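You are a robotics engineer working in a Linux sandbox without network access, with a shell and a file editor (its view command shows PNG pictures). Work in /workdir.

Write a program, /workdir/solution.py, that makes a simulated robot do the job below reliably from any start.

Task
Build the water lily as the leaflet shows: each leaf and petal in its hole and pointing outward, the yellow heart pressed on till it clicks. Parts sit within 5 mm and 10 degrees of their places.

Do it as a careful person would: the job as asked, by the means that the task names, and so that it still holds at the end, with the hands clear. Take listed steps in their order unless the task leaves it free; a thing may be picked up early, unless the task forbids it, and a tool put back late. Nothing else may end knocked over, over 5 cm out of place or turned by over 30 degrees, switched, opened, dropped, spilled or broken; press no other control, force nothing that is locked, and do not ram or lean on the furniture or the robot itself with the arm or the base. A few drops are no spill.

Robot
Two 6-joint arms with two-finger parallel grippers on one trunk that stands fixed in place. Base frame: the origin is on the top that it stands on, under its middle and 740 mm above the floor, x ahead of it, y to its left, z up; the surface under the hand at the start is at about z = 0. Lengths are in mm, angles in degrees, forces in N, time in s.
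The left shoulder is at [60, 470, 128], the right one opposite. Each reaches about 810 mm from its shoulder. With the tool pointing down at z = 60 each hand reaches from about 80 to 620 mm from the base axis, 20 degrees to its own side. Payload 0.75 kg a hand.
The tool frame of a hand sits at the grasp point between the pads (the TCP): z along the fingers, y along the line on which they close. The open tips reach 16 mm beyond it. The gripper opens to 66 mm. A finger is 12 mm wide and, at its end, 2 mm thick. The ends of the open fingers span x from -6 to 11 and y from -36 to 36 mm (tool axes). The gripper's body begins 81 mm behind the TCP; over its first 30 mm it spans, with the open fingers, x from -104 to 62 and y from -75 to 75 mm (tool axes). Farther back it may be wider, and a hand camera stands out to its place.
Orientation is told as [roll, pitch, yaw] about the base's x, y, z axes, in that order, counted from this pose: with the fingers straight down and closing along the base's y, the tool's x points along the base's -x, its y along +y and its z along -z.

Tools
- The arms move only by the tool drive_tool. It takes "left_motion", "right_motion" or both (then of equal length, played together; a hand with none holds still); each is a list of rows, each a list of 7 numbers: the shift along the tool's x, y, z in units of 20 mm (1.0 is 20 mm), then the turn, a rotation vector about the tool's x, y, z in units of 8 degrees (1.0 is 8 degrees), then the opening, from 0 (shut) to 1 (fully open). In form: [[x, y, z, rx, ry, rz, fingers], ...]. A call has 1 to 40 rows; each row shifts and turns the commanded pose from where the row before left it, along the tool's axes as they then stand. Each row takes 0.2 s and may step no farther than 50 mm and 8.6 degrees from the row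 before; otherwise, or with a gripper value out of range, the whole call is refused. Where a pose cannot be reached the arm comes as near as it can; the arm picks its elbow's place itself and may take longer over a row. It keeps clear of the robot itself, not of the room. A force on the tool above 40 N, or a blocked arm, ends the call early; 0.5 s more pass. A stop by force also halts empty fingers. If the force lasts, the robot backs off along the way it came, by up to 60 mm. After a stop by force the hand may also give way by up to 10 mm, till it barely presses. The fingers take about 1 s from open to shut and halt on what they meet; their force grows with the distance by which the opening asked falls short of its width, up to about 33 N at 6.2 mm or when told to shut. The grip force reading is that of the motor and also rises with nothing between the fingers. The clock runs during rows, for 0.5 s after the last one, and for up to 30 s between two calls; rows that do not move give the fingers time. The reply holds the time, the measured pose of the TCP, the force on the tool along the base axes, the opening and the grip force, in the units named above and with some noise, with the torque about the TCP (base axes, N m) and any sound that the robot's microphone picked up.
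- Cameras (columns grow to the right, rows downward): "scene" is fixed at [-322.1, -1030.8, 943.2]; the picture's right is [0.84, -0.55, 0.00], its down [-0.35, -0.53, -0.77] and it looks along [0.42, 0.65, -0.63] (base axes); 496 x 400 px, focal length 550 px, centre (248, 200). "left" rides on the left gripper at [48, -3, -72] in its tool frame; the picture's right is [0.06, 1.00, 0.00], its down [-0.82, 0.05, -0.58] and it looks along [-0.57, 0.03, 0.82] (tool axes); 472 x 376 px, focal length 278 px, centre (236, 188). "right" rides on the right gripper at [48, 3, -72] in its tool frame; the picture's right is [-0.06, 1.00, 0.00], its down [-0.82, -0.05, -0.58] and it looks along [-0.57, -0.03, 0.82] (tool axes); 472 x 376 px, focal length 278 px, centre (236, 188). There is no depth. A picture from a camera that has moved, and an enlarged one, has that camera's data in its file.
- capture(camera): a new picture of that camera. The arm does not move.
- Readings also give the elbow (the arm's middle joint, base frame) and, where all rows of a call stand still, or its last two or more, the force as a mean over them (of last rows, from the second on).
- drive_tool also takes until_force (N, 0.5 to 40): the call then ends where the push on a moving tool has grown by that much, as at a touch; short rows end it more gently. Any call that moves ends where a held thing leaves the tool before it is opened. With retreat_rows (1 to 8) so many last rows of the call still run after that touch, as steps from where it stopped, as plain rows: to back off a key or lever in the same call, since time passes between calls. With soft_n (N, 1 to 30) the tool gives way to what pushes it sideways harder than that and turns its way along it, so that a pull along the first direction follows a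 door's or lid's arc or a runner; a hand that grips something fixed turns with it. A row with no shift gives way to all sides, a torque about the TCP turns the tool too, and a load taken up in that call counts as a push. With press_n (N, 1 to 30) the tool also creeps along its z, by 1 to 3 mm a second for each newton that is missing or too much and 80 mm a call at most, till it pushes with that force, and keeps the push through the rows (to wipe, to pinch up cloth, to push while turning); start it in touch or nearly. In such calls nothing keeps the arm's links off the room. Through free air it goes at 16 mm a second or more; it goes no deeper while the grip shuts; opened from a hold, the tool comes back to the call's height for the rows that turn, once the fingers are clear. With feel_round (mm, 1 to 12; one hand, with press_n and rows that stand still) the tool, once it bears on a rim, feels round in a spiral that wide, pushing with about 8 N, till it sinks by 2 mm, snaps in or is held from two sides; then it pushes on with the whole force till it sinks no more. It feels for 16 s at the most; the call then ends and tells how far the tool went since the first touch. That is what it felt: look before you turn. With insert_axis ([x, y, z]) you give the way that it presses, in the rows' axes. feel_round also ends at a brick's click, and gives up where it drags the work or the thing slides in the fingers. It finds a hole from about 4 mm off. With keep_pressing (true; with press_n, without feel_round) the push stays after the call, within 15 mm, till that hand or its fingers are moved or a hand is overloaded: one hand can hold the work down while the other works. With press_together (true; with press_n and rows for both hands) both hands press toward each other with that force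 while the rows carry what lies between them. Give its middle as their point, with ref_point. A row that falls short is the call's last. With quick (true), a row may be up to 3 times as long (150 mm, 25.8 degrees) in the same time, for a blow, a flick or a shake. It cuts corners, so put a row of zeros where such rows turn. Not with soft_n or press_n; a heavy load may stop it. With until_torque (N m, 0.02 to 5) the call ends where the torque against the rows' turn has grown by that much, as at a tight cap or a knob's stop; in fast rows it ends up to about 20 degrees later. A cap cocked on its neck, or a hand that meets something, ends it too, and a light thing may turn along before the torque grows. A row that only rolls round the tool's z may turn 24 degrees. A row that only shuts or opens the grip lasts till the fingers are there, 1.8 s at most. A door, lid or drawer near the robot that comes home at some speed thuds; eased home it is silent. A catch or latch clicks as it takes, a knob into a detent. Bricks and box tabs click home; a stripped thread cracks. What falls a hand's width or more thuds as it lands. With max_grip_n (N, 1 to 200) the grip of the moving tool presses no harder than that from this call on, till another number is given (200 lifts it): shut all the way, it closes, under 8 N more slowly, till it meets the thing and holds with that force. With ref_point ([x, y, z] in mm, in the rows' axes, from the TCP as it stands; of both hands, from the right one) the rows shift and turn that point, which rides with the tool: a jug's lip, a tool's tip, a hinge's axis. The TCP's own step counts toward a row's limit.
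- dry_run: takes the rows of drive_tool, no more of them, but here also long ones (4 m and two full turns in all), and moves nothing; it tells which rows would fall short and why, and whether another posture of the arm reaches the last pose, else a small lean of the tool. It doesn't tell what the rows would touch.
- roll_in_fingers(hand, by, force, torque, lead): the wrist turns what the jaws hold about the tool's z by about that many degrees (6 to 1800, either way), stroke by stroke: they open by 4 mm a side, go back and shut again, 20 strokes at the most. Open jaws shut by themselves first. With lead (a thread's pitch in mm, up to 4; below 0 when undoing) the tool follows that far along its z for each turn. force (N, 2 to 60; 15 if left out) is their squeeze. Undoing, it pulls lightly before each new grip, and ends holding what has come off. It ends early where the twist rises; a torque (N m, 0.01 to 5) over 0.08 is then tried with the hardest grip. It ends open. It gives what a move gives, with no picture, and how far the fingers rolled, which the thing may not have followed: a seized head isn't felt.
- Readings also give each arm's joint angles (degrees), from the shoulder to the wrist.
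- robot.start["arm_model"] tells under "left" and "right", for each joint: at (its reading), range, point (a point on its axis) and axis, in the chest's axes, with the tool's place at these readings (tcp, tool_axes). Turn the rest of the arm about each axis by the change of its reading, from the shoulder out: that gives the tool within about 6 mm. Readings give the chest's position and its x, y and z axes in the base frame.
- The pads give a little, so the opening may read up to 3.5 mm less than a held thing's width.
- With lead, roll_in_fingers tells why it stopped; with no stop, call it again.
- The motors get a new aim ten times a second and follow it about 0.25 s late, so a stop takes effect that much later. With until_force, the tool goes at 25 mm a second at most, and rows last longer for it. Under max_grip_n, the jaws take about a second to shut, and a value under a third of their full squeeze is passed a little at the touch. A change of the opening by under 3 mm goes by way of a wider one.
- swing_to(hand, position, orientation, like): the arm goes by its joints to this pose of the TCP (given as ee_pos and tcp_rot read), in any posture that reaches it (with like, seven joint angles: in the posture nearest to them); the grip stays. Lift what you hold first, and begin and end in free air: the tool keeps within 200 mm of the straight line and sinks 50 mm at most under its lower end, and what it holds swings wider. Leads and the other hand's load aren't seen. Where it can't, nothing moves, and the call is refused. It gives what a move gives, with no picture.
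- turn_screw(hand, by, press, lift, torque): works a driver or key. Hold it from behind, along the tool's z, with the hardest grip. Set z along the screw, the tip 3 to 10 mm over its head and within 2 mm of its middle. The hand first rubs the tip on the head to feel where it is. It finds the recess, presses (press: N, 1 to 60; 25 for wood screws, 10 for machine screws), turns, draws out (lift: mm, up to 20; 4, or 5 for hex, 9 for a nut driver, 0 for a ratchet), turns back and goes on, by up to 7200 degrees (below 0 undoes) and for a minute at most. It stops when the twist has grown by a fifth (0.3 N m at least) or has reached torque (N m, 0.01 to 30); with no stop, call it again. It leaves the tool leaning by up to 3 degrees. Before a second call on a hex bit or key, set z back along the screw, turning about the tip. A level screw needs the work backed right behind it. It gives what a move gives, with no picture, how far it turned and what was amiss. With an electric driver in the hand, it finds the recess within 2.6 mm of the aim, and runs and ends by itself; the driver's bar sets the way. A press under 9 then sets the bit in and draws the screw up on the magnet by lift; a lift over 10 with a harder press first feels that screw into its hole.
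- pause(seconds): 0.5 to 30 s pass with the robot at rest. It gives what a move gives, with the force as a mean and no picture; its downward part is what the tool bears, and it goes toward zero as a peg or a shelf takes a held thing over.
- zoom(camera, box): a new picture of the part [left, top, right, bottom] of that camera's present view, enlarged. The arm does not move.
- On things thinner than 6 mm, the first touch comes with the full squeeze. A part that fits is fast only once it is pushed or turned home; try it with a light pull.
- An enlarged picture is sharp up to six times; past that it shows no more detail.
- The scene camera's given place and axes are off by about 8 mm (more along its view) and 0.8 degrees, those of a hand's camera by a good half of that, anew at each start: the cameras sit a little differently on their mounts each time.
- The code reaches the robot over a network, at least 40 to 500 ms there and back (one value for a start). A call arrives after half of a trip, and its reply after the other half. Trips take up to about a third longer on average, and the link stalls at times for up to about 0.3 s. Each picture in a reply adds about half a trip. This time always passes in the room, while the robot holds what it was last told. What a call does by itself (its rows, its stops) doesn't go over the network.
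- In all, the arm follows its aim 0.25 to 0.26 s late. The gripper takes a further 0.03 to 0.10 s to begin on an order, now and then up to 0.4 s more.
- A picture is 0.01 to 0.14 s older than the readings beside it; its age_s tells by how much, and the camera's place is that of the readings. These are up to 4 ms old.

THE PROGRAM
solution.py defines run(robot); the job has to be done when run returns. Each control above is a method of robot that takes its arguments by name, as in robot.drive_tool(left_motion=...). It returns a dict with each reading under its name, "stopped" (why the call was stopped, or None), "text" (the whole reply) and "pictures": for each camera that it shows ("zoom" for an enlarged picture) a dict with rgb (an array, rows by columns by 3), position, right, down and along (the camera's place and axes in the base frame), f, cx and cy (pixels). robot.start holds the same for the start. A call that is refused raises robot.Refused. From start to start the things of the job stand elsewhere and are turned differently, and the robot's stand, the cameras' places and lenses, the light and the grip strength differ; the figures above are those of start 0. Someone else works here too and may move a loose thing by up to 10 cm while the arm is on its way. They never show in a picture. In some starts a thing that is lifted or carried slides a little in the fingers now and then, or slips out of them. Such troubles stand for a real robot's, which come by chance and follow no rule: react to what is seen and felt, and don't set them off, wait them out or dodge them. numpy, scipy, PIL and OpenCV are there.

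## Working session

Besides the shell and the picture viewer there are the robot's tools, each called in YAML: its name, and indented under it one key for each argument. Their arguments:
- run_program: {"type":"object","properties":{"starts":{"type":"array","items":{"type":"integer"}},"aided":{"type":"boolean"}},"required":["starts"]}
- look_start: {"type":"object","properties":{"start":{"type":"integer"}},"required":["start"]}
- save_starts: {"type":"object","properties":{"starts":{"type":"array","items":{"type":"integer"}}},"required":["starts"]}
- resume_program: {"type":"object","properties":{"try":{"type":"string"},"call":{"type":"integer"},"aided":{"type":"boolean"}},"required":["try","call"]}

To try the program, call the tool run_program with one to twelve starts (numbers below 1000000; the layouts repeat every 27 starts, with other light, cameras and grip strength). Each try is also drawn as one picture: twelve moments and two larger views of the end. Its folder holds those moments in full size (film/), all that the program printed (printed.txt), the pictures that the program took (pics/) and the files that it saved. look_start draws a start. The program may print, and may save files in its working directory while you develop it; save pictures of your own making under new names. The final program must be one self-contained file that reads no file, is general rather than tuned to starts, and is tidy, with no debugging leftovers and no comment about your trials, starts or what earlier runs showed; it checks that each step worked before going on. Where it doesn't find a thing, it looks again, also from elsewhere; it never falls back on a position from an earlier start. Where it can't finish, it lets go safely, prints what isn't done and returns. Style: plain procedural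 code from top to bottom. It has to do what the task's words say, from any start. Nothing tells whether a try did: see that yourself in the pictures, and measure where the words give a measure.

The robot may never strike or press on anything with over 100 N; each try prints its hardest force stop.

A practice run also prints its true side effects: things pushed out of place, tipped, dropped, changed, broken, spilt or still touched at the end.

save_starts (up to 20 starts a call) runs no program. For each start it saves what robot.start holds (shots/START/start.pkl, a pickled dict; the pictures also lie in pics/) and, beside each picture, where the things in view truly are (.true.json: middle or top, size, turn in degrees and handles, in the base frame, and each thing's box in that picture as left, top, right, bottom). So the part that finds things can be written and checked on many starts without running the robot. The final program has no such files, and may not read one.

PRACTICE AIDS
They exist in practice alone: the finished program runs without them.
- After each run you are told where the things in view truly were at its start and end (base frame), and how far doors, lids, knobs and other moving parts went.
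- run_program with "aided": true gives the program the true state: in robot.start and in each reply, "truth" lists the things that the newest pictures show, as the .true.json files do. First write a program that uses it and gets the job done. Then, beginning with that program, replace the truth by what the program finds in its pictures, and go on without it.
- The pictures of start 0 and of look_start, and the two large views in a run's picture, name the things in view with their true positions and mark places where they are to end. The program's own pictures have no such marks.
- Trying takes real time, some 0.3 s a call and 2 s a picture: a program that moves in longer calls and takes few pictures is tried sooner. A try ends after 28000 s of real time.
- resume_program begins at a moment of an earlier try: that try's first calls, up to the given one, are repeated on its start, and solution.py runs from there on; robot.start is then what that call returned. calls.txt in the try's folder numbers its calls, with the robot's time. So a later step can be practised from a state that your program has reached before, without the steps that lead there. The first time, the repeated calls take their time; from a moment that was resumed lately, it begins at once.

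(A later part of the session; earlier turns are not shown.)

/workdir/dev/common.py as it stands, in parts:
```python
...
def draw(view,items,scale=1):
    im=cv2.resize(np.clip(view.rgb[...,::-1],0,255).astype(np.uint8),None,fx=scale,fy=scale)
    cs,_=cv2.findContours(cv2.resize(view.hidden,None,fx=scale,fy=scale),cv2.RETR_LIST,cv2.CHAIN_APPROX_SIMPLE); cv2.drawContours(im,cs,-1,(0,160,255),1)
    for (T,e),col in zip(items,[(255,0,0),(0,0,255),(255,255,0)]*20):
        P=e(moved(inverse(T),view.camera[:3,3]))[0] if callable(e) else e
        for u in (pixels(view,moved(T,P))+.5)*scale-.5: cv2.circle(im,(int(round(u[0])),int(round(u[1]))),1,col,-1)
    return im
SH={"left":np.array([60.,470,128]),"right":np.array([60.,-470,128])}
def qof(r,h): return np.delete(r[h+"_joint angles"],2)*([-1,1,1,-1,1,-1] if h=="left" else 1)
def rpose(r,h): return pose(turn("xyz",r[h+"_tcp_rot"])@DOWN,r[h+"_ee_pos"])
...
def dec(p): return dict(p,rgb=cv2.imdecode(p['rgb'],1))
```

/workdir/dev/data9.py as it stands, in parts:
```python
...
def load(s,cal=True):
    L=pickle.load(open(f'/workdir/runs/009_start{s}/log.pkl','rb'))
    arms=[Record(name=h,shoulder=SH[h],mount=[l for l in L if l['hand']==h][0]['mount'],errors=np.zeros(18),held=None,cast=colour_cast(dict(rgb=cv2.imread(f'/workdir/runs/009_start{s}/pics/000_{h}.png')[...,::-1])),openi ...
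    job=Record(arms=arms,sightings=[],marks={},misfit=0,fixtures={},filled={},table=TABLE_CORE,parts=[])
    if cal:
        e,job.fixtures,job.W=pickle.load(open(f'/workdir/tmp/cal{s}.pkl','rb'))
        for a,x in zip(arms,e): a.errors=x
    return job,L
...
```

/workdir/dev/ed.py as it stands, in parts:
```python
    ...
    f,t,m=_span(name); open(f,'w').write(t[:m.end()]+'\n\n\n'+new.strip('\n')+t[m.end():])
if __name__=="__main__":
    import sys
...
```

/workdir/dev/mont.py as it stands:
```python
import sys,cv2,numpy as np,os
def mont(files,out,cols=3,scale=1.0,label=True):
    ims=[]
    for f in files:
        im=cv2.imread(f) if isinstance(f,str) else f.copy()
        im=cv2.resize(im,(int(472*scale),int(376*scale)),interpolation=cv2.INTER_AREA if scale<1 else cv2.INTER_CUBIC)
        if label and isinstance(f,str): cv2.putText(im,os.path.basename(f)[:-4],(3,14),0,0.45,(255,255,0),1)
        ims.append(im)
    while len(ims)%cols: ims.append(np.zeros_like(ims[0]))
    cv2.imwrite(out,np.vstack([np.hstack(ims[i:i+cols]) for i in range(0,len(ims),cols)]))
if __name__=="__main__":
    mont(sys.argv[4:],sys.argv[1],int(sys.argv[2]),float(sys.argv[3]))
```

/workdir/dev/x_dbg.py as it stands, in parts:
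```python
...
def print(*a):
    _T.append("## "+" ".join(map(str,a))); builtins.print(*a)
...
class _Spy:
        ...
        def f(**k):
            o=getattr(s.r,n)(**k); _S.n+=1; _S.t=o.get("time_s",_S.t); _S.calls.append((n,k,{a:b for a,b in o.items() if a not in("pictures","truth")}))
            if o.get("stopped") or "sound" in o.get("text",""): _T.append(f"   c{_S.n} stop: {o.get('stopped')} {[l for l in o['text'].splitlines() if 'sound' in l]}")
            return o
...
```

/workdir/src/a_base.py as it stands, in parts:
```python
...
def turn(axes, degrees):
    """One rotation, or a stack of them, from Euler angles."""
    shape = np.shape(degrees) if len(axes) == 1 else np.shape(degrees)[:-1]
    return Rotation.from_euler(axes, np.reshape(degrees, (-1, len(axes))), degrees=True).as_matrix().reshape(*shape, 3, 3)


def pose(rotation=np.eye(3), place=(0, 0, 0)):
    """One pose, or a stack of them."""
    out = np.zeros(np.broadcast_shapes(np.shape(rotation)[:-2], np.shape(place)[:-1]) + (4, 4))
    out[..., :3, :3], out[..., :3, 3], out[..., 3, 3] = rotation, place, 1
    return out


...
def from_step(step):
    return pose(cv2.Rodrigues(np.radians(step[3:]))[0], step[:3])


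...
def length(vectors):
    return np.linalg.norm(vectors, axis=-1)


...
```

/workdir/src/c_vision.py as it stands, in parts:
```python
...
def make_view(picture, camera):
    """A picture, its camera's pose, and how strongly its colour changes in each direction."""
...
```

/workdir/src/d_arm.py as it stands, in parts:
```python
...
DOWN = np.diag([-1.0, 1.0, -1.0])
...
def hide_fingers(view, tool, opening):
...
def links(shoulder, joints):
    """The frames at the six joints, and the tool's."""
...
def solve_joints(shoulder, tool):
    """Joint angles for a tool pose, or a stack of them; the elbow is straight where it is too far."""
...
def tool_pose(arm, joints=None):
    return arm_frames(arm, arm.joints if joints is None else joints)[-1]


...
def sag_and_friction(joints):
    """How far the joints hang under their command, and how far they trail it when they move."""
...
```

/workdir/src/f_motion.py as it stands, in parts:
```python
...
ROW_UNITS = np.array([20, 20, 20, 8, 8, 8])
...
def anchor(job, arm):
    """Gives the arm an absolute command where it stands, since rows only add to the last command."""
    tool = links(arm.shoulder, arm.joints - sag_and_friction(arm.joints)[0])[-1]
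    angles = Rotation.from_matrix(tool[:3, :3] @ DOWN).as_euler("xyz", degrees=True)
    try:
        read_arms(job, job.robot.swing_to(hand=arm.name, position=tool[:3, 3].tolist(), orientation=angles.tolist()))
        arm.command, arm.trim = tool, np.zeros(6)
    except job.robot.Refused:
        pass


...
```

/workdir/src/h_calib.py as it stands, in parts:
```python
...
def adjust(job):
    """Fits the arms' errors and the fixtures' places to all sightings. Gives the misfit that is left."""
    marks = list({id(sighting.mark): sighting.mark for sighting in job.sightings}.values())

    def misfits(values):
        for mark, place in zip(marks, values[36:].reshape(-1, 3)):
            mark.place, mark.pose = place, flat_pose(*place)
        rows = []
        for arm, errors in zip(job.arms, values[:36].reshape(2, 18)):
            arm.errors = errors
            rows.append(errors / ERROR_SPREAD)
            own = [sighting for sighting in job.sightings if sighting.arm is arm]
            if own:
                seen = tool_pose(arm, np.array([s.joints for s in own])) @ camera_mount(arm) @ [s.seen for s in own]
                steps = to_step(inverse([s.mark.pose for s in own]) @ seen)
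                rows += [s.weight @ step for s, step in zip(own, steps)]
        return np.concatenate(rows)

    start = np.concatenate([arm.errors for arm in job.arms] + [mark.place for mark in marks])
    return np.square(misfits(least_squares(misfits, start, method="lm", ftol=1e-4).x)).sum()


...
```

View /workdir/runs/010_start23/film.png

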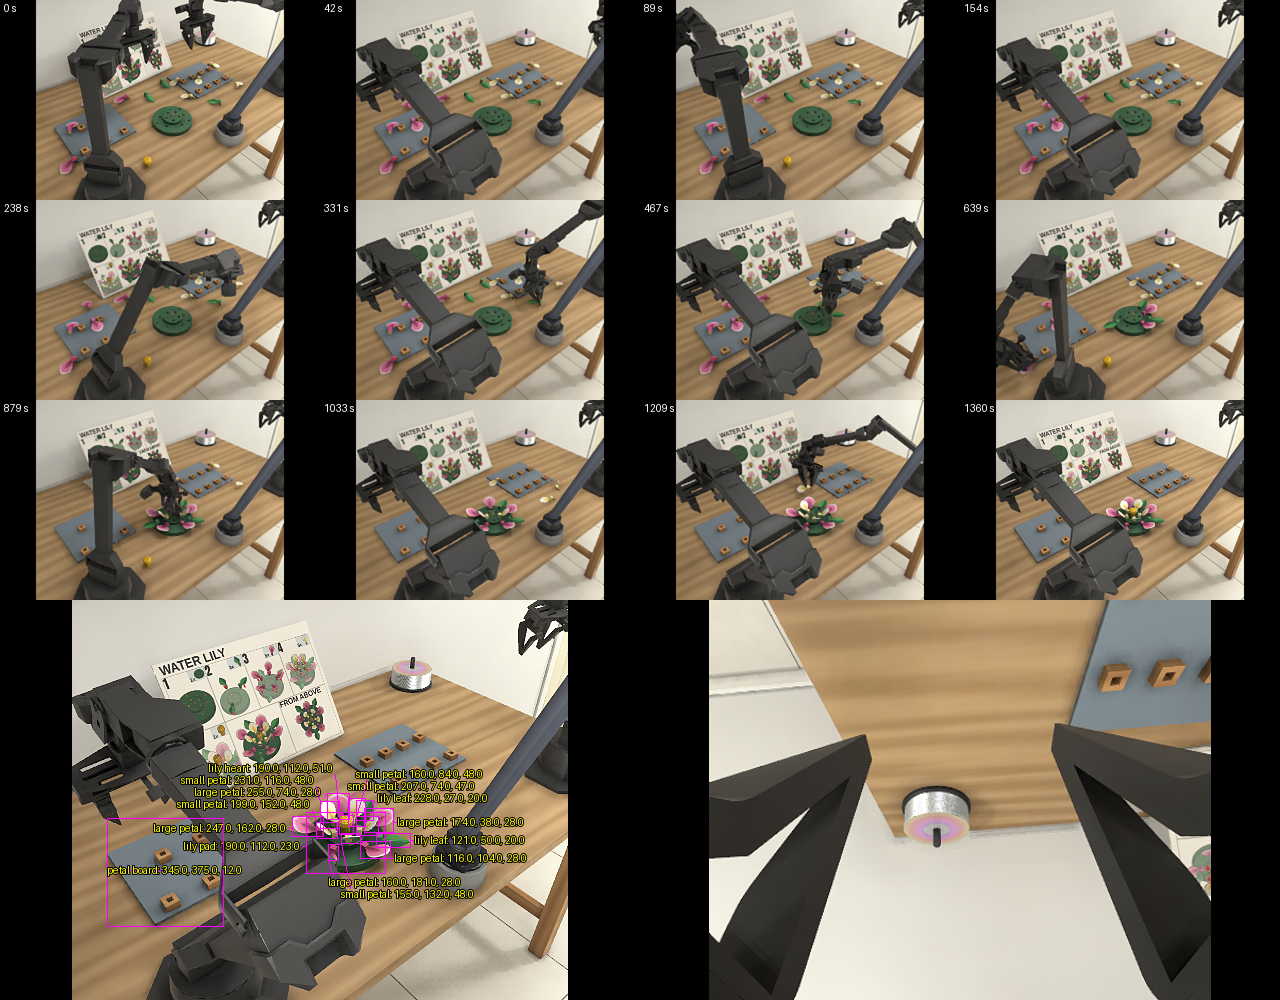

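```bash
cd /workdir/dev; cat > rep.py <<'EOF'
from common import *
def replies(r): return pickle.load(open(glob.glob(f'/workdir/runs/{r}')[0]+'/replies.pkl','rb'))
def logs(r): return [l for f in sorted(glob.glob(f'/workdir/runs/{r}/log*.pkl')) for l in pickle.load(open(f,'rb'))]
def job_of(l):
    job=Record(arms=l['arms'],fixtures=l['fixtures'],filled=l['filled'],table=l['table'],parts=l['parts'],setbacks=0,dice=np.random.default_rng(0),marks={},sightings=[],misfit=0)
    for a in job.arms:
        if a.held: a.held=min(job.parts,key=lambda p:abs(p.pose-a.held.pose).sum())
    return job
def views_of(l,hid=True):
    out=[]
    for d in l['views']:
        v=make_view(dec(d['pic']),d['camera']); v.arm=l['arms'][d['hand']=='right']; v.joints=d['joints']; v.P=d['P']
        if hid: v.hidden=cv2.imdecode(d['hidden'],0)
        else: hide_fingers(v,tool_pose(v.arm,v.joints),v.arm.opening)
        out.append(v)
    return out
def overlay(l):
    ims=[]
    for v in views_of(l):
        im=draw(v,[])
        for P,c in list(zip(v.P,[(255,0,0),(0,0,255)]))[::-1]:
            for u in P: cv2.circle(im,(int(round(u[0])),int(round(u[1]))),1,c,-1)
        cv2.putText(im,l['text'][:55],(3,14),0,0.45,(255,255,0),1); ims.append(im)
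    return ims
if __name__=="__main__":
    ims=[]
    for a in sys.argv[1:]:
        if '_' in a: L=logs(a)
        else: ims+=overlay(L[int(a)])
    mont(ims,'/workdir/tmp/m.png',min(len(ims),3 if len(ims)<10 else 4),1 if len(ims)<10 else .7)
EOF
python - <<'EOF'
from rep import *
for s in (1,2,22,23):
    R=replies(f'010_start{s}'); base=set(R[5][2])|set(R[4][2])|set(R[3][2])|set(R[2][2])
    for i,(n,k,o) in enumerate(R):
        ex={a:b for a,b in o.items() if a not in base}
        if ex: print(s,i+1,n,str(ex)[:330],[o[h+'_joint angles'] for h in SH if h+'_motion' in k])
print(R[718][2]['text'])
EOF
grep -n -B3 -A1 "no longer" ../runs/010_start22/trace.txt | head -14|cut -c1-120;  grep -n -B3 "no longer" ../runs/010_start2/trace.txt | head -9|cut -c1-120; grep -i -c click ../runs/010_start*/calls.txt
```

```text
1 72 zoom {'1.95 times; it has an f, cx and cy of its own': ''} []
1 74 zoom {'1.93 times; it has an f, cx and cy of its own': ''} []
1 77 zoom {'1.93 times; it has an f, cx and cy of its own': ''} []
1 79 zoom {'1.92 times; it has an f, cx and cy of its own': ''} []
1 81 zoom {'1.93 times; it has an f, cx and cy of its own': ''} []
1 83 zoom {'1.93 times; it has an f, cx and cy of its own': ''} []
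1 85 zoom {'1.93 times; it has an f, cx and cy of its own': ''} []
1 87 zoom {'1.92 times; it has an f, cx and cy of its own': ''} []
1 89 zoom {'1.93 times; it has an f, cx and cy of its own': ''} []
1 91 zoom {'1.93 times; it has an f, cx and cy of its own': ''} []
1 94 zoom {'1.93 times; it has an f, cx and cy of its own': ''} []
1 96 zoom {'1.92 times; it has an f, cx and cy of its own': ''} []
1 98 zoom {'1.95 times; it has an f, cx and cy of its own': ''} []
1 100 zoom {'1.94 times; it has an f, cx and cy of its own': ''} []
1 102 zoom {'1.90 times; it has an f, cx and cy of its own': ''} []
1 104 zoom {'1.91 times; it has an f, cx and cy of its own': ''} []
1 107 zoom {'1.93 times; it has an f, cx and cy of its own': ''} []
1 109 zoom {'1.93 times; it has an f, cx and cy of its own': ''} []
1 112 zoom {'1.93 times; it has an f, cx and cy of its own': ''} []
1 114 zoom {'1.92 times; it has an f, cx and cy of its own': ''} []
1 116 zoom {'1.91 times; it has an f, cx and cy of its own': ''} []
1 118 zoom {'1.92 times; it has an f, cx and cy of its own': ''} []
1 120 zoom {'1.92 times; it has an f, cx and cy of its own': ''} []
1 122 zoom {'1.92 times; it has an f, cx and cy of its own': ''} []
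1 124 zoom {'1.91 times; it has an f, cx and cy of its own': ''} []
1 126 zoom {'1.90 times; it has an f, cx and cy of its own': ''} []
1 129 zoom {'1.94 times; it has an f, cx and cy of its own': ''} []
1 132 zoom {'1.93 times; it has an f, cx and cy of its own': ''} []
1 134 zoom {'1.92 times; it has an f, cx and cy of its own': ''} []
1 136 zoom {'2.27 times; it has an f, cx and cy of its own': ''} []
1 138 zoom {'1.62 times; it has an f, cx and cy of its own': ''} []
1 148 zoom {'1.64 times; it has an f, cx and cy of its own': ''} []
1 154 zoom {'1.63 times; it has an f, cx and cy of its own': ''} []
1 162 zoom {'1.63 times; it has an f, cx and cy of its own': ''} []
1 169 zoom {'2.15 times; it has an f, cx and cy of its own': ''} []
1 171 zoom {'1.61 times; it has an f, cx and cy of its own': ''} []
1 182 drive_tool {'stopped in row 7 (right hand)': 'the held thing left the tool; the commanded pose is now the measured one'} [[96.3, -12.8, 0.0, 141.3, -22.5, 52.1, -77.5]]
1 193 zoom {'1.93 times; it has an f, cx and cy of its own': ''} []
1 195 zoom {'1.93 times; it has an f, cx and cy of its own': ''} []
1 197 zoom {'2.12 times; it has an f, cx and cy of its own': ''} []
1 199 zoom {'1.56 times; it has an f, cx and cy of its own': ''} []
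1 208 zoom {'1.60 times; it has an f, cx and cy of its own': ''} []
1 213 zoom {'1.60 times; it has an f, cx and cy of its own': ''} []
1 225 zoom {'1.61 times; it has an f, cx and cy of its own': ''} []
1 232 zoom {'1.66 times; it has an f, cx and cy of its own': ''} []
1 234 zoom {'1.40 times; it has an f, cx and cy of its own': ''} []
1 249 zoom {'1.51 times; it has an f, cx and cy of its own': ''} []
1 256 zoom {'1.93 times; it has an f, cx and cy of its own': ''} []
1 258 zoom {'1.93 times; it has an f, cx and cy of its own': ''} []
1 261 zoom {'2.04 times; it has an f, cx and cy of its own': ''} []
1 263 zoom {'1.59 times; it has an f, cx and cy of its own': ''} []
1 275 zoom {'1.48 times; it has an f, cx and cy of its own': ''} []
1 280 zoom {'1.48 times; it has an f, cx and cy of its own': ''} []
1 292 zoom {'1.47 times; it has an f, cx and cy of its own': ''} []
1 300 zoom {'1.92 times; it has an f, cx and cy of its own': ''} []
1 302 zoom {'1.47 times; it has an f, cx and cy of its own': ''} []
1 317 zoom {'1.41 times; it has an f, cx and cy of its own': ''} []
1 322 zoom {'1.41 times; it has an f, cx and cy of its own': ''} []
1 334 zoom {'1.41 times; it has an f, cx and cy of its own': ''} []
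1 342 zoom {'2.06 times; it has an f, cx and cy of its own': ''} []
1 344 zoom {'1.49 times; it has an f, cx and cy of its own': ''} []
1 351 zoom {'1.43 times; it has an f, cx and cy of its own': ''} []
1 356 zoom {'1.42 times; it has an f, cx and cy of its own': ''} []
1 368 zoom {'1.42 times; it has an f, cx and cy of its own': ''} []
1 375 zoom {'1.97 times; it has an f, cx and cy of its own': ''} []
1 377 zoom {'1.50 times; it has an f, cx and cy of its own': ''} []
1 384 zoom {'1.42 times; it has an f, cx and cy of its own': ''} []
1 389 zoom {'1.41 times; it has an f, cx and cy of its own': ''} []
1 398 zoom {'1.41 times; it has an f, cx and cy of its own': ''} []
1 410 zoom {'1.41 times; it has an f, cx and cy of its own': ''} []
1 418 zoom {'2.11 times; it has an f, cx and cy of its own': ''} []
1 420 zoom {'1.50 times; it has an f, cx and cy of its own': ''} []
1 432 zoom {'1.43 times; it has an f, cx and cy of its own': ''} []
1 438 zoom {'1.44 times; it has an f, cx and cy of its own': ''} []
1 447 zoom {'1.45 times; it has an f, cx and cy of its own': ''} []
1 454 zoom {'2.05 times; it has an f, cx and cy of its own': ''} []
1 456 zoom {'1.50 times; it has an f, cx and cy of its own': ''} []
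1 466 zoom {'1.43 times; it has an f, cx and cy of its own': ''} []
1 471 zoom {'1.42 times; it has an f, cx and cy of its own': ''} []
1 478 zoom {'1.43 times; it has an f, cx and cy of its own': ''} []
1 487 zoom {'1.75 times; it has an f, cx and cy of its own': ''} []
1 489 zoom {'1.35 times; it has an f, cx and cy of its own': ''} []
1 501 zoom {'1.46 times; it has an f, cx and cy of its own': ''} []
1 506 zoom {'1.45 times; it has an f, cx and cy of its own': ''} []
1 518 zoom {'1.45 times; it has an f, cx and cy of its own': ''} []
1 526 zoom {'2.05 times; it has an f, cx and cy of its own': ''} []
1 528 zoom {'1.52 times; it has an f, cx and cy of its own': ''} []
1 539 zoom {'1.42 times; it has an f, cx and cy of its own': ''} []
1 544 zoom {'1.40 times; it has an f, cx and cy of its own': ''} []
1 556 zoom {'1.41 times; it has an f, cx and cy of its own': ''} []
1 565 zoom {'1.77 times; it has an f, cx and cy of its own': ''} []
1 567 zoom {'1.46 times; it has an f, cx and cy of its own': ''} []
1 577 zoom {'1.53 times; it has an f, cx and cy of its own': ''} []
1 584 zoom {'1.90 times; it has an f, cx and cy of its own': ''} []
1 586 zoom {'1.91 times; it has an f, cx and cy of its own': ''} []
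1 589 zoom {'2.16 times; it has an f, cx and cy of its own': ''} []
1 591 zoom {'1.43 times; it has an f, cx and cy of its own': ''} []
1 606 zoom {'1.36 times; it has an f, cx and cy of its own': ''} []
1 611 zoom {'1.36 times; it has an f, cx and cy of its own': ''} []
1 622 zoom {'1.36 times; it has an f, cx and cy of its own': ''} []
1 630 zoom {'1.78 times; it has an f, cx and cy of its own': ''} []
1 632 zoom {'1.43 times; it has an f, cx and cy of its own': ''} []
1 643 zoom {'1.53 times; it has an f, cx and cy of its own': ''} []
1 650 zoom {'1.93 times; it has an f, cx and cy of its own': ''} []
1 652 zoom {'1.94 times; it has an f, cx and cy of its own': ''} []
1 655 zoom {'2.15 times; it has an f, cx and cy of its own': ''} []
1 657 zoom {'1.42 times; it has an f, cx and cy of its own': ''} []
1 665 zoom {'1.36 times; it has an f, cx and cy of its own': ''} []
1 670 zoom {'1.36 times; it has an f, cx and cy of its own': ''} []
1 681 zoom {'1.36 times; it has an f, cx and cy of its own': ''} []
1 689 zoom {'2.30 times; it has an f, cx and cy of its own': ''} []
1 691 zoom {'1.77 times; it has an f, cx and cy of its own': ''} []
1 704 zoom {'1.66 times; it has an f, cx and cy of its own': ''} []
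1 712 zoom {'1.90 times; it has an f, cx and cy of its own': ''} []
1 714 zoom {'1.91 times; it has an f, cx and cy of its own': ''} []
1 717 zoom {'2.16 times; it has an f, cx and cy of its own': ''} []
1 719 zoom {'1.38 times; it has an f, cx and cy of its own': ''} []
1 728 zoom {'1.36 times; it has an f, cx and cy of its own': ''} []
1 734 zoom {'1.36 times; it has an f, cx and cy of its own': ''} []
1 745 zoom {'1.36 times; it has an f, cx and cy of its own': ''} []
1 752 zoom {'1.57 times; it has an f, cx and cy of its own': ''} []
1 754 zoom {'1.42 times; it has an f, cx and cy of its own': ''} []
1 769 zoom {'1.51 times; it has an f, cx and cy of its own': ''} []
1 774 zoom {'1.51 times; it has an f, cx and cy of its own': ''} []
1 785 drive_tool {'heard': 'snap'} [[52.9, 27.0, 0.0, 82.3, -5.1, 69.5, -31.7]]
1 786 zoom {'1.49 times; it has an f, cx and cy of its own': ''} []
2 69 zoom {'1.93 times; it has an f, cx and cy of its own': ''} []
2 71 zoom {'2.49 times; it has an f, cx and cy of its own': ''} []
2 73 zoom {'1.93 times; it has an f, cx and cy of its own': ''} []
2 75 zoom {'2.51 times; it has an f, cx and cy of its own': ''} []
2 77 zoom {'1.93 times; it has an f, cx and cy of its own': ''} []
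2 79 zoom {'1.93 times; it has an f, cx and cy of its own': ''} []
2 81 zoom {'1.93 times; it has an f, cx and cy of its own': ''} []
2 83 zoom {'1.91 times; it has an f, cx and cy of its own': ''} []
2 85 zoom {'1.93 times; it has an f, cx and cy of its own': ''} []
2 88 zoom {'1.95 times; it has an f, cx and cy of its own': ''} []
2 90 zoom {'1.93 times; it has an f, cx and cy of its own': ''} []
2 92 zoom {'1.96 times; it has an f, cx and cy of its own': ''} []
2 94 zoom {'1.93 times; it has an f, cx and cy of its own': ''} []
2 97 zoom {'1.93 times; it has an f, cx and cy of its own': ''} []
2 99 zoom {'1.93 times; it has an f, cx and cy of its own': ''} []
2 101 zoom {'2.51 times; it has an f, cx and cy of its own': ''} []
2 103 zoom {'1.90 times; it has an f, cx and cy of its own': ''} []
2 105 zoom {'1.91 times; it has an f, cx and cy of its own': ''} []
2 107 zoom {'1.90 times; it has an f, cx and cy of its own': ''} []
2 109 zoom {'2.49 times; it has an f, cx and cy of its own': ''} []
2 111 zoom {'1.92 times; it has an f, cx and cy of its own': ''} []
2 113 zoom {'1.93 times; it has an f, cx and cy of its own': ''} []
2 116 zoom {'1.94 times; it has an f, cx and cy of its own': ''} []
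2 118 zoom {'1.93 times; it has an f, cx and cy of its own': ''} []
2 120 zoom {'1.93 times; it has an f, cx and cy of its own': ''} []
2 122 zoom {'1.93 times; it has an f, cx and cy of its own': ''} []
2 125 zoom {'1.94 times; it has an f, cx and cy of its own': ''} []
2 128 zoom {'1.94 times; it has an f, cx and cy of its own': ''} []
2 130 zoom {'1.92 times; it has an f, cx and cy of its own': ''} []
2 131 drive_tool {'right hand out of reach, approached as far as the arm can': "row 22 (row 22: the arm would meet the robot's body; short by 6.0 mm and 0.0 degrees)"} [[97.6, 47.5, 0.0, 39.6, 25.4, 71.7, 118.6]]
2 134 zoom {'1.85 times; it has an f, cx and cy of its own': ''} []
2 136 zoom {'1.40 times; it has an f, cx and cy of its own': ''} []
2 148 zoom {'1.53 times; it has an f, cx and cy of its own': ''} []
2 153 zoom {'1.51 times; it has an f, cx and cy of its own': ''} []
2 160 zoom {'1.51 times; it has an f, cx and cy of its own': ''} []
2 167 zoom {'1.63 times; it has an f, cx and cy of its own': ''} []
2 169 zoom {'1.38 times; it has an f, cx and cy of its own': ''} []
2 184 zoom {'1.50 times; it has an f, cx and cy of its own': ''} []
2 189 zoom {'1.50 times; it has an f, cx and cy of its own': ''} []
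2 202 zoom {'1.49 times; it has an f, cx and cy of its own': ''} []
2 213 zoom {'1.50 times; it has an f, cx and cy of its own': ''} []
2 220 zoom {'2.35 times; it has an f, cx and cy of its own': ''} []
2 222 zoom {'1.83 times; it has an f, cx and cy of its own': ''} []
2 236 zoom {'1.74 times; it has an f, cx and cy of its own': ''} []
2 241 zoom {'1.74 times; it has an f, cx and cy of its own': ''} []
2 249 zoom {'1.72 times; it has an f, cx and cy of its own': ''} []
2 261 zoom {'1.88 times; it has an f, cx and cy of its own': ''} []
2 263 zoom {'1.89 times; it has an f, cx and cy of its own': ''} []
2 265 zoom {'1.89 times; it has an f, cx and cy of its own': ''} []
2 267 zoom {'1.89 times; it has an f, cx and cy of its own': ''} []
2 269 zoom {'1.90 times; it has an f, cx and cy of its own': ''} []
2 271 zoom {'1.89 times; it has an f, cx and cy of its own': ''} []
2 273 zoom {'1.90 times; it has an f, cx and cy of its own': ''} []
2 276 zoom {'2.36 times; it has an f, cx and cy of its own': ''} []
2 278 zoom {'1.70 times; it has an f, cx and cy of its own': ''} []
2 288 zoom {'1.69 times; it has an f, cx and cy of its own': ''} []
2 293 zoom {'1.68 times; it has an f, cx and cy of its own': ''} []
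2 300 zoom {'1.67 times; it has an f, cx and cy of its own': ''} []
2 318 zoom {'1.93 times; it has an f, cx and cy of its own': ''} []
2 320 zoom {'1.95 times; it has an f, cx and cy of its own': ''} []
2 322 zoom {'1.93 times; it has an f, cx and cy of its own': ''} []
2 325 zoom {'1.90 times; it has an f, cx and cy of its own': ''} []
2 328 zoom {'1.93 times; it has an f, cx and cy of its own': ''} []
2 330 zoom {'1.94 times; it has an f, cx and cy of its own': ''} []
2 332 zoom {'1.93 times; it has an f, cx and cy of its own': ''} []
2 334 zoom {'1.97 times; it has an f, cx and cy of its own': ''} []
2 336 drive_tool {'right hand out of reach, approached as far as the arm can': "row 6 (row 6: the arm can't take that pose from this posture; short by 11.0 mm and 5.0 degrees)"} [[29.3, -67.5, 0.0, 126.7, -14.1, 87.1, 3.1]]
2 339 zoom {'2.28 times; it has an f, cx and cy of its own': ''} []
2 341 zoom {'1.74 times; it has an f, cx and cy of its own': ''} []
2 349 zoom {'1.70 times; it has an f, cx and cy of its own': ''} []
2 354 zoom {'1.69 times; it has an f, cx and cy of its own': ''} []
2 359 zoom {'1.69 times; it has an f, cx and cy of its own': ''} []
2 366 zoom {'2.21 times; it has an f, cx and cy of its own': ''} []
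2 368 zoom {'1.71 times; it has an f, cx and cy of its own': ''} []
2 375 zoom {'1.67 times; it has an f, cx and cy of its own': ''} []
2 380 zoom {'1.68 times; it has an f, cx and cy of its own': ''} []
2 392 zoom {'1.67 times; it has an f, cx and cy of its own': ''} []
2 399 zoom {'2.25 times; it has an f, cx and cy of its own': ''} []
2 401 zoom {'1.76 times; it has an f, cx and cy of its own': ''} []
2 409 zoom {'1.72 times; it has an f, cx and cy of its own': ''} []
2 415 zoom {'1.72 times; it has an f, cx and cy of its own': ''} []
2 421 zoom {'1.73 times; it has an f, cx and cy of its own': ''} []
2 428 zoom {'1.74 times; it has an f, cx and cy of its own': ''} []
2 436 zoom {'1.92 times; it has an f, cx and cy of its own': ''} []
2 438 zoom {'2.47 times; it has an f, cx and cy of its own': ''} []
2 440 zoom {'1.90 times; it has an f, cx and cy of its own': ''} []
2 442 zoom {'1.91 times; it has an f, cx and cy of its own': ''} []
2 444 zoom {'1.93 times; it has an f, cx and cy of its own': ''} []
2 446 zoom {'1.74 times; it has an f, cx and cy of its own': ''} []
< truncated lines 216-272 >
...x and cy of its own': ''} []
22 121 zoom {'1.93 times; it has an f, cx and cy of its own': ''} []
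22 123 zoom {'1.91 times; it has an f, cx and cy of its own': ''} []
22 126 zoom {'1.45 times; it has an f, cx and cy of its own': ''} []
22 128 zoom {'1.24 times; it has an f, cx and cy of its own': ''} []
22 136 zoom {'1.30 times; it has an f, cx and cy of its own': ''} []
22 141 zoom {'1.29 times; it has an f, cx and cy of its own': ''} []
22 152 zoom {'1.28 times; it has an f, cx and cy of its own': ''} []
22 159 zoom {'2.19 times; it has an f, cx and cy of its own': ''} []
22 161 zoom {'1.58 times; it has an f, cx and cy of its own': ''} []
22 169 zoom {'1.53 times; it has an f, cx and cy of its own': ''} []
22 174 zoom {'1.52 times; it has an f, cx and cy of its own': ''} []
22 182 zoom {'1.52 times; it has an f, cx and cy of its own': ''} []
22 190 zoom {'1.88 times; it has an f, cx and cy of its own': ''} []
22 192 zoom {'1.66 times; it has an f, cx and cy of its own': ''} []
22 199 zoom {'1.57 times; it has an f, cx and cy of its own': ''} []
22 206 zoom {'1.94 times; it has an f, cx and cy of its own': ''} []
22 208 zoom {'1.93 times; it has an f, cx and cy of its own': ''} []
22 211 zoom {'2.18 times; it has an f, cx and cy of its own': ''} []
22 213 zoom {'1.61 times; it has an f, cx and cy of its own': ''} []
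22 224 zoom {'1.53 times; it has an f, cx and cy of its own': ''} []
22 229 zoom {'1.52 times; it has an f, cx and cy of its own': ''} []
22 242 zoom {'1.51 times; it has an f, cx and cy of its own': ''} []
22 254 zoom {'1.51 times; it has an f, cx and cy of its own': ''} []
22 262 zoom {'1.98 times; it has an f, cx and cy of its own': ''} []
22 264 zoom {'1.54 times; it has an f, cx and cy of its own': ''} []
22 275 zoom {'1.48 times; it has an f, cx and cy of its own': ''} []
22 281 zoom {'1.48 times; it has an f, cx and cy of its own': ''} []
22 290 zoom {'1.47 times; it has an f, cx and cy of its own': ''} []
22 297 zoom {'2.12 times; it has an f, cx and cy of its own': ''} []
22 299 zoom {'1.55 times; it has an f, cx and cy of its own': ''} []
22 311 zoom {'1.49 times; it has an f, cx and cy of its own': ''} []
22 316 zoom {'1.49 times; it has an f, cx and cy of its own': ''} []
22 328 zoom {'1.49 times; it has an f, cx and cy of its own': ''} []
22 335 zoom {'2.15 times; it has an f, cx and cy of its own': ''} []
22 337 zoom {'1.55 times; it has an f, cx and cy of its own': ''} []
22 352 zoom {'1.50 times; it has an f, cx and cy of its own': ''} []
22 357 zoom {'1.49 times; it has an f, cx and cy of its own': ''} []
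22 365 zoom {'1.49 times; it has an f, cx and cy of its own': ''} []
22 373 zoom {'2.17 times; it has an f, cx and cy of its own': ''} []
22 375 zoom {'1.65 times; it has an f, cx and cy of its own': ''} []
22 382 zoom {'1.53 times; it has an f, cx and cy of its own': ''} []
22 388 zoom {'1.52 times; it has an f, cx and cy of its own': ''} []
22 400 zoom {'1.52 times; it has an f, cx and cy of its own': ''} []
22 407 zoom {'1.00 times; it has an f, cx and cy of its own': ''} []
22 411 zoom {'1.96 times; it has an f, cx and cy of its own': ''} []
22 413 zoom {'1.96 times; it has an f, cx and cy of its own': ''} []
22 415 zoom {'1.00 times; it has an f, cx and cy of its own': ''} []
22 419 zoom {'1.95 times; it has an f, cx and cy of its own': ''} []
22 421 zoom {'1.96 times; it has an f, cx and cy of its own': ''} []
22 423 zoom {'1.00 times; it has an f, cx and cy of its own': ''} []
22 427 zoom {'1.96 times; it has an f, cx and cy of its own': ''} []
22 429 zoom {'1.95 times; it has an f, cx and cy of its own': ''} []
22 431 zoom {'1.07 times; it has an f, cx and cy of its own': ''} []
22 435 zoom {'1.95 times; it has an f, cx and cy of its own': ''} []
22 437 zoom {'1.96 times; it has an f, cx and cy of its own': ''} []
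22 439 zoom {'1.08 times; it has an f, cx and cy of its own': ''} []
23 70 zoom {'1.90 times; it has an f, cx and cy of its own': ''} []
23 72 zoom {'1.93 times; it has an f, cx and cy of its own': ''} []
23 74 zoom {'1.93 times; it has an f, cx and cy of its own': ''} []
23 76 zoom {'1.91 times; it has an f, cx and cy of its own': ''} []
23 78 zoom {'1.91 times; it has an f, cx and cy of its own': ''} []
23 80 zoom {'1.92 times; it has an f, cx and cy of its own': ''} []
23 82 zoom {'1.92 times; it has an f, cx and cy of its own': ''} []
23 84 zoom {'1.93 times; it has an f, cx and cy of its own': ''} []
23 86 zoom {'1.93 times; it has an f, cx and cy of its own': ''} []
23 88 zoom {'1.94 times; it has an f, cx and cy of its own': ''} []
23 90 zoom {'1.95 times; it has an f, cx and cy of its own': ''} []
23 92 zoom {'2.51 times; it has an f, cx and cy of its own': ''} []
23 94 zoom {'1.92 times; it has an f, cx and cy of its own': ''} []
23 96 zoom {'2.50 times; it has an f, cx and cy of its own': ''} []
23 98 zoom {'1.89 times; it has an f, cx and cy of its own': ''} []
23 100 zoom {'1.93 times; it has an f, cx and cy of its own': ''} []
23 102 zoom {'1.93 times; it has an f, cx and cy of its own': ''} []
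23 104 zoom {'1.92 times; it has an f, cx and cy of its own': ''} []
23 107 zoom {'1.92 times; it has an f, cx and cy of its own': ''} []
23 109 zoom {'1.91 times; it has an f, cx and cy of its own': ''} []
23 111 zoom {'1.90 times; it has an f, cx and cy of its own': ''} []
23 113 zoom {'1.91 times; it has an f, cx and cy of its own': ''} []
23 115 zoom {'1.92 times; it has an f, cx and cy of its own': ''} []
23 117 zoom {'1.93 times; it has an f, cx and cy of its own': ''} []
23 119 zoom {'1.92 times; it has an f, cx and cy of its own': ''} []
23 121 zoom {'1.91 times; it has an f, cx and cy of its own': ''} []
23 123 zoom {'1.91 times; it has an f, cx and cy of its own': ''} []
23 125 zoom {'1.92 times; it has an f, cx and cy of its own': ''} []
23 127 zoom {'2.20 times; it has an f, cx and cy of its own': ''} []
23 129 zoom {'1.77 times; it has an f, cx and cy of its own': ''} []
23 137 zoom {'1.73 times; it has an f, cx and cy of its own': ''} []
23 142 zoom {'1.72 times; it has an f, cx and cy of its own': ''} []
23 154 zoom {'1.70 times; it has an f, cx and cy of its own': ''} []
23 162 zoom {'1.67 times; it has an f, cx and cy of its own': ''} []
23 164 zoom {'1.36 times; it has an f, cx and cy of its own': ''} []
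23 178 zoom {'1.51 times; it has an f, cx and cy of its own': ''} []
23 183 zoom {'1.52 times; it has an f, cx and cy of its own': ''} []
23 188 zoom {'1.50 times; it has an f, cx and cy of its own': ''} []
23 196 zoom {'2.37 times; it has an f, cx and cy of its own': ''} []
23 198 zoom {'1.77 times; it has an f, cx and cy of its own': ''} []
23 209 zoom {'1.74 times; it has an f, cx and cy of its own': ''} []
23 214 zoom {'1.75 times; it has an f, cx and cy of its own': ''} []
23 226 zoom {'1.75 times; it has an f, cx and cy of its own': ''} []
23 234 zoom {'2.19 times; it has an f, cx and cy of its own': ''} []
23 236 zoom {'1.69 times; it has an f, cx and cy of its own': ''} []
23 245 zoom {'1.67 times; it has an f, cx and cy of its own': ''} []
23 250 zoom {'1.66 times; it has an f, cx and cy of its own': ''} []
23 262 zoom {'1.66 times; it has an f, cx and cy of its own': ''} []
23 270 zoom {'2.33 times; it has an f, cx and cy of its own': ''} []
23 272 zoom {'1.70 times; it has an f, cx and cy of its own': ''} []
23 282 zoom {'1.69 times; it has an f, cx and cy of its own': ''} []
23 287 zoom {'1.67 times; it has an f, cx and cy of its own': ''} []
23 299 zoom {'1.67 times; it has an f, cx and cy of its own': ''} []
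23 307 zoom {'2.20 times; it has an f, cx and cy of its own': ''} []
23 309 zoom {'1.67 times; it has an f, cx and cy of its own': ''} []
23 319 zoom {'1.68 times; it has an f, cx and cy of its own': ''} []
23 324 zoom {'1.68 times; it has an f, cx and cy of its own': ''} []
23 336 zoom {'1.67 times; it has an f, cx and cy of its own': ''} []
23 343 zoom {'2.28 times; it has an f, cx and cy of its own': ''} []
23 345 zoom {'1.75 times; it has an f, cx and cy of its own': ''} []
23 358 zoom {'1.71 times; it has an f, cx and cy of its own': ''} []
23 363 zoom {'1.70 times; it has an f, cx and cy of its own': ''} []
23 375 zoom {'1.70 times; it has an f, cx and cy of its own': ''} []
23 382 zoom {'1.29 times; it has an f, cx and cy of its own': ''} []
23 384 zoom {'1.27 times; it has an f, cx and cy of its own': ''} []
23 391 zoom {'1.44 times; it has an f, cx and cy of its own': ''} []
23 396 zoom {'1.44 times; it has an f, cx and cy of its own': ''} []
23 406 zoom {'1.43 times; it has an f, cx and cy of its own': ''} []
23 413 zoom {'2.38 times; it has an f, cx and cy of its own': ''} []
23 415 zoom {'1.61 times; it has an f, cx and cy of its own': ''} []
23 423 zoom {'1.62 times; it has an f, cx and cy of its own': ''} []
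23 428 zoom {'1.61 times; it has an f, cx and cy of its own': ''} []
23 435 zoom {'1.61 times; it has an f, cx and cy of its own': ''} []
23 442 zoom {'1.29 times; it has an f, cx and cy of its own': ''} []
23 444 zoom {'1.31 times; it has an f, cx and cy of its own': ''} []
23 452 zoom {'1.46 times; it has an f, cx and cy of its own': ''} []
23 457 zoom {'1.46 times; it has an f, cx and cy of its own': ''} []
23 463 zoom {'1.46 times; it has an f, cx and cy of its own': ''} []
23 471 zoom {'2.29 times; it has an f, cx and cy of its own': ''} []
23 473 zoom {'1.62 times; it has an f, cx and cy of its own': ''} []
23 475 drive_tool {'right hand out of reach, approached as far as the arm can': "row 3 (row 3: the arm would meet the robot's body; short by 6.0 mm and 0.0 degrees)"} [[20.8, -14.9, 0.0, 155.2, 44.1, 49.7, 54.7]]
23 479 zoom {'2.21 times; it has an f, cx and cy of its own': ''} []
23 481 zoom {'1.58 times; it has an f, cx and cy of its own': ''} []
23 483 drive_tool {'right hand out of reach, approached as far as the arm can': "row 2 (row 2: the arm would meet the robot's body; short by 4.0 mm and 0.0 degrees)"} [[20.6, -13.6, 0.0, 154.5, 42.8, 50.9, 55.5]]
23 487 zoom {'2.23 times; it has an f, cx and cy of its own': ''} []
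23 489 zoom {'1.61 times; it has an f, cx and cy of its own': ''} []
23 491 drive_tool {'right hand out of reach, approached as far as the arm can': "row 3 (row 3: the arm would meet the robot's body; short by 6.0 mm and 0.0 degrees)"} [[20.8, -14.1, 0.0, 154.6, 42.6, 50.8, 55.2]]
23 495 zoom {'2.20 times; it has an f, cx and cy of its own': ''} []
23 497 zoom {'1.62 times; it has an f, cx and cy of its own': ''} []
23 519 zoom {'1.95 times; it has an f, cx and cy of its own': ''} []
23 521 zoom {'1.93 times; it has an f, cx and cy of its own': ''} []
23 523 zoom {'2.32 times; it has an f, cx and cy of its own': ''} []
23 525 zoom {'1.63 times; it has an f, cx and cy of its own': ''} []
23 537 zoom {'1.62 times; it has an f, cx and cy of its own': ''} []
23 545 zoom {'1.93 times; it has an f, cx and cy of its own': ''} []
23 547 zoom {'1.92 times; it has an f, cx and cy of its own': ''} []
23 550 zoom {'2.31 times; it has an f, cx and cy of its own': ''} []
23 552 zoom {'1.63 times; it has an f, cx and cy of its own': ''} []
23 567 zoom {'1.63 times; it has an f, cx and cy of its own': ''} []
23 572 zoom {'1.63 times; it has an f, cx and cy of its own': ''} []
23 581 zoom {'1.63 times; it has an f, cx and cy of its own': ''} []
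23 588 zoom {'2.58 times; it has an f, cx and cy of its own': ''} []
23 590 zoom {'1.57 times; it has an f, cx and cy of its own': ''} []
23 605 zoom {'1.62 times; it has an f, cx and cy of its own': ''} []
23 611 zoom {'1.63 times; it has an f, cx and cy of its own': ''} []
23 623 zoom {'1.63 times; it has an f, cx and cy of its own': ''} []
23 632 zoom {'1.93 times; it has an f, cx and cy of its own': ''} []
23 634 zoom {'1.45 times; it has an f, cx and cy of its own': ''} []
23 645 zoom {'1.50 times; it has an f, cx and cy of its own': ''} []
23 652 zoom {'1.96 times; it has an f, cx and cy of its own': ''} []
23 654 zoom {'2.51 times; it has an f, cx and cy of its own': ''} []
23 658 zoom {'2.32 times; it has an f, cx and cy of its own': ''} []
23 660 zoom {'1.56 times; it has an f, cx and cy of its own': ''} []
23 669 zoom {'1.61 times; it has an f, cx and cy of its own': ''} []
23 674 zoom {'1.61 times; it has an f, cx and cy of its own': ''} []
23 686 zoom {'1.59 times; it has an f, cx and cy of its own': ''} []
23 693 zoom {'1.73 times; it has an f, cx and cy of its own': ''} []
23 695 zoom {'1.59 times; it has an f, cx and cy of its own': ''} []
23 704 zoom {'1.75 times; it has an f, cx and cy of its own': ''} []
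23 709 zoom {'1.75 times; it has an f, cx and cy of its own': ''} []
23 719 drive_tool {'heard': 'snap'} [[71.7, 11.3, 0.0, 107.0, -2.5, 61.4, -143.0]]
23 720 zoom {'1.75 times; it has an f, cx and cy of its own': ''} []
time_s: 1340.2
left_ee_pos: [187.8, 109.1, 68.9]
left_tcp_rot: [-1.6, 1.6, 144.1]
left_wrist_force: [-0.4, 1.5, -1.2]
left_wrist_torque: [-0.1, 0.02, -0.04]
left_opening: 25.5
left_gripper_force: 24.9
left_joint angles: [71.7, 11.3, 0.0, 107.0, -2.5, 61.4, -143.0]
left_elbow: [98.3, 357.9, 410.9]
right_ee_pos: [225.2, -473.2, 257.9]
right_tcp_rot: [-0.6, -20.3, -0.2]
right_wrist_force: [-0.3, 0.6, -0.7]
right_wrist_torque: [0.0, 0.0, -0.01]
right_opening: 65.8
right_gripper_force: 0.1
right_joint angles: [-0.5, -50.5, 0.0, 125.0, -0.5, 85.2, -0.3]
right_elbow: [-131.3, -466.8, 368.2]
left joints allow a turn about the tool's z of: [30.0, -310.0]
chest position: [0.1, -0.0, 128.1]
chest axes: [[1.0, 0.0, 0.0], [0.0, 1.0, 0.0], [0.0, 0.0, 1.0]]
heard: snap
163-162 c405 t913 seated 7 0.97/64 [ 0.1 0.2 0.4 -1.8 0.3 0. ]
164-163 c405 t913 PICK large petal left [269. 511. 13.] cost 4.1 lean 12 camera side 1.0
165-164 c407 t919 check part 0.00/0 [ 0. 0. 0. -0. 0. -0.]
166:## Setback: a large petal is no longer where it was.
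167-165 c409 t926 survey 1
--
169-167 c413 t934 inspect large petal colour 1.00 0.92/155 [269. 510. 12.] tilt 39
170-168 c413 t934 PICK large petal left [269. 510. 12.] cost 4.3 lean 12 camera side 1.0
171-169 c415 t939 check part 0.00/0 [ 0. 0. 0. -0. 0. 0.]
172:## Setback: a large petal is no longer where it was.
173-170 c417 t946 survey 1
--
175-172 c421 t954 inspect large petal colour 1.00 0.92/154 [269. 510. 12.] tilt 39
176-173 c421 t954 PICK large petal left [269. 510. 12.] cost 5.7 lean 12 camera side 1.0
174-171 c426 t909 seated 6 0.93/45 [ 0.1 0.2 0.4 -0.9 0.4 -0.3]
175-172 c426 t909 PICK large petal left [430. 277. 16.] cost 29.4 lean 142 camera side -0.8
176-173 c428 t919 check part 0.00/0 [ 0. -0. 0. -0. -0. -0.]
177:## Setback: a large petal is no longer where it was.
--
183-179 c444 t955 inspect small petal colour 0.00 0.34/52 [188. 440. -10.] tilt 10
184-180 c444 t955 PICK large petal left [430. 277. 16.] cost 30.1 lean 142 camera side -0.8
185-181 c446 t964 check part 0.00/0 [-0. 0. 0. -0. -0. 0.]
186:## Setback: a large petal is no longer where it was.
../runs/010_start1/calls.txt:0
../runs/010_start2/calls.txt:0
../runs/010_start22/calls.txt:0
../runs/010_start23/calls.txt:0
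```

```bash
cd /workdir/dev; cat >> rep.py <<'EOF'
EOF
python - <<'EOF'
from rep import *
np.set_printoptions(precision=2,suppress=True)
def track(r):
    R=replies(r); C={}; out=[]
    for i,(n,k,o) in enumerate(R):
        if n=='swing_to': C[k['hand']]=pose(turn('xyz',k['orientation'])@DOWN,k['position'])
        if n=='drive_tool':
            h=[h for h in SH if h+'_motion' in k][0]; Q=[]
            for row in k[h+'_motion']: C[h]=C[h]@from_step(np.array(row[:6])*ROW_UNITS); Q.append(solve_joints(SH[h],C[h]))
            q=solve_joints(SH[h],rpose(o,h)); out.append((i+1,h,np.array(Q),q,o))
            if o['stopped'] or any('out of reach' in a for a in o): C[h]=links(SH[h],q-sag_and_friction(q)[0])[-1]
    return out
T=track('010_start23'); prev=None
for c,h,Q,q,o in T:
    if 252<=c<=260 or 289<=c<=297: print(c,'push',Q[0]+sag_and_friction(q)[0]-prev,'moved',q-prev)
    prev=q
for h in SH:
    E=np.array([Q[-1]+sag_and_friction(q)[0]-q for c,hh,Q,q,o in T if hh==h]); print(h,[E[i:i+20].mean(0).round(1).tolist() for i in range(0,len(E)-10,40)])
for r,c0,row in (('010_start23',475,3),('010_start2',131,22)):
    c,h,Q,q,o=[t for t in track(r) if t[0]==c0][0]; fr=links(SH[h],Q[row-1]); print(len(Q),Q[row-1].round(),[f[:3,3].round().tolist() for f in (fr[2],fr[3],fr[6])],fr[6][:3,0])
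EOF
for s in 1 2 22 23; do grep -c "peg ends" ../runs/010_start$s/trace.txt; grep -c " seated " ../runs/010_start$s/trace.txt; done | paste -s
```

```text
252 push [-0.01  0.75 -0.15 -0.23  0.1   0.07] moved [ 0.05  0.52 -0.03 -0.07 -0.27  0.06]
253 push [-0.03 -0.35 -0.14 -0.28  0.81  0.05] moved [ 0.01  0.    0.   -0.31  0.41  0.06]
254 push [-0.04 -0.35 -0.13  0.41  0.02  0.01] moved [-0.02 -0.05  0.03  0.09 -0.33 -0.07]
255 push [-0.03  0.32 -0.15  0.36  0.65  0.05] moved [ 0.02  0.05 -0.05  0.05  0.11  0.09]
256 push [-0.04 -0.31 -0.12  0.06  0.63  0.  ] moved [ 0.01  0.   -0.01 -0.05 -0.1  -0.06]
257 push [-0.04 -0.31 -0.12  0.21  0.84  0.03] moved [ 0.01 -0.03  0.05 -0.   -0.01  0.01]
258 push [-0.05 -0.3  -0.14  0.09  0.89  0.03] moved [-0.    0.01 -0.03  0.    0.02 -0.01]
259 push [-0.05  0.35 -0.13  0.1   0.93  0.03] moved [ 0.02  0.13 -0.02 -0.08  0.57  0.08]
260 push [-0.31  0.33  0.4   0.36  0.04  0.38] moved [-0.08  0.47  0.33  0.28 -1.08  0.2 ]
289 push [-0.06  0.43  0.97 -0.39 -1.01  0.66] moved [ 0.02 -0.03  0.82 -0.37 -1.11  0.2 ]
290 push [-0.07  0.51 -0.27 -0.16 -0.11 -0.04] moved [-0.02  0.23 -0.04 -0.23 -0.07  0.15]
291 push [-0.06 -0.28 -0.25  0.44 -0.09 -0.11] moved [ 0.02  0.02 -0.06  0.05 -0.24 -0.02]
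292 push [-0.07 -0.29 -0.22  0.01  0.63 -0.1 ] moved [ 0.01  0.   -0.05 -0.21  0.31  0.06]
293 push [-0.08 -0.29 -0.19  0.61  0.1  -0.13] moved [-0.02 -0.02  0.01  0.03 -0.13 -0.05]
294 push [-0.07 -0.28 -0.19  0.68  0.54 -0.11] moved [ 0.01 -0.   -0.03  0.49 -0.02  0.07]
295 push [-0.07 -0.28 -0.18 -0.32  0.67 -0.15] moved [ 0.01  0.01 -0.04 -0.05  0.08 -0.15]
296 push [-0.08 -0.28 -0.16 -0.42  0.71 -0.07] moved [-0.02  0.02 -0.07  0.07  0.26 -0.06]
297 push [ 0.1   0.4   0.45 -0.41 -0.06  0.38] moved [ 0.16  0.27  0.44 -0.83 -1.04  0.75]
left [[-0.0, -0.0, -0.0, 0.1, 0.1, 0.0], [-0.0, -0.3, -0.0, 0.1, 0.3, 0.0], [-0.1, -0.3, -0.2, 0.1, 0.4, -0.2], [-0.2, -0.4, -0.2, 0.1, 0.4, -0.3], [-0.1, -0.2, -0.1, 0.3, 0.3, -0.0], [-0.2, -0.1, -0.2, 0.3, 0.3, -0.1], [-0.1, -0.3, 0.1, 0.6, 0.1, -0.4], [-0.2, -0.4, 0.1, 0.4, 0.2, -0.3], [-0.3, -0.3, -0.0, 0.6, 0.4, -0.4]]
right [[-0.1, -0.0, -0.0, 0.1, 0.3, -0.1], [-0.0, -0.1, 0.2, -0.0, 0.1, -0.1], [0.1, 0.3, -0.1, 0.3, -0.4, -0.2], [-0.3, -0.1, -0.4, -0.6, 0.3, 0.6]]
8 [ 22. -13. 155.  45.  49.  54.] [[51.0, -474.0, 434.0], [223.0, -404.0, 198.0], [182.0, -306.0, 29.0]] [-0.35  0.77  0.53]
25 [ 98.  48.  37.  26.  72. 119.] [[23.0, -211.0, 286.0], [-19.0, 85.0, 313.0], [-113.0, 150.0, 149.0]] [-0.77  0.31  0.56]
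15	14	8	7	8	7	14	14
```

```bash
cd /workdir/dev; cat >> rep.py <<'EOF'
def track(r):
    R=replies(r); C={}; out=[]
    for i,(n,k,o) in enumerate(R):
        if n=='swing_to': C[k['hand']]=pose(turn('xyz',k['orientation'])@DOWN,k['position'])
        if n=='drive_tool':
            h=[h for h in SH if h+'_motion' in k][0]; Q=[]
            for row in k[h+'_motion']: C[h]=C[h]@from_step(np.array(row[:6])*ROW_UNITS); Q.append(solve_joints(SH[h],C[h]))
            q=solve_joints(SH[h],rpose(o,h)); out.append((i+1,h,np.array(Q),q,o,np.array(k[h+'_motion'])))
            if o['stopped'] or any('out of reach' in a for a in o): C[h]=links(SH[h],q-sag_and_friction(q)[0])[-1]
    return out
EOF
python - <<'EOF'
from rep import *
D=[]
for s in (1,2,22,23):
    T=track(f'010_start{s}')
    for a,b in zip(T,T[1:]):
        if a[1]==b[1] and len(b[2])==3 and abs(b[5][:,:6]).max()>1e-6:
            D.append((b[2][-1]-a[2][-1],b[2][0]-a[2][-1],b[3]-a[3],length(b[5][:,:3]).max()*20,length(b[5][:,3:6]).max()*8))
im=np.full((640,960,3),255,np.uint8)
for j in range(6):
    ox,oy=160+320*(j%3),160+320*(j//3)
    cv2.line(im,(ox-150,oy+150),(ox+150,oy-150),(200,200,200)); cv2.line(im,(ox-150,oy),(ox+150,oy),(200,200,200)); cv2.line(im,(ox,oy-150),(ox,oy+150),(200,200,200))
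    for f,p,m,mm,dg in D: cv2.circle(im,(int(ox+150*np.clip(f[j],-1,1)),int(oy-150*np.clip(m[j],-1,1))),2,(0,0,255) if mm<1 else (0,160,0) if mm<2 else (255,0,0),-1)
cv2.imwrite('../tmp/m.png',im); print(len(D))
EOF
```

```text
524
```

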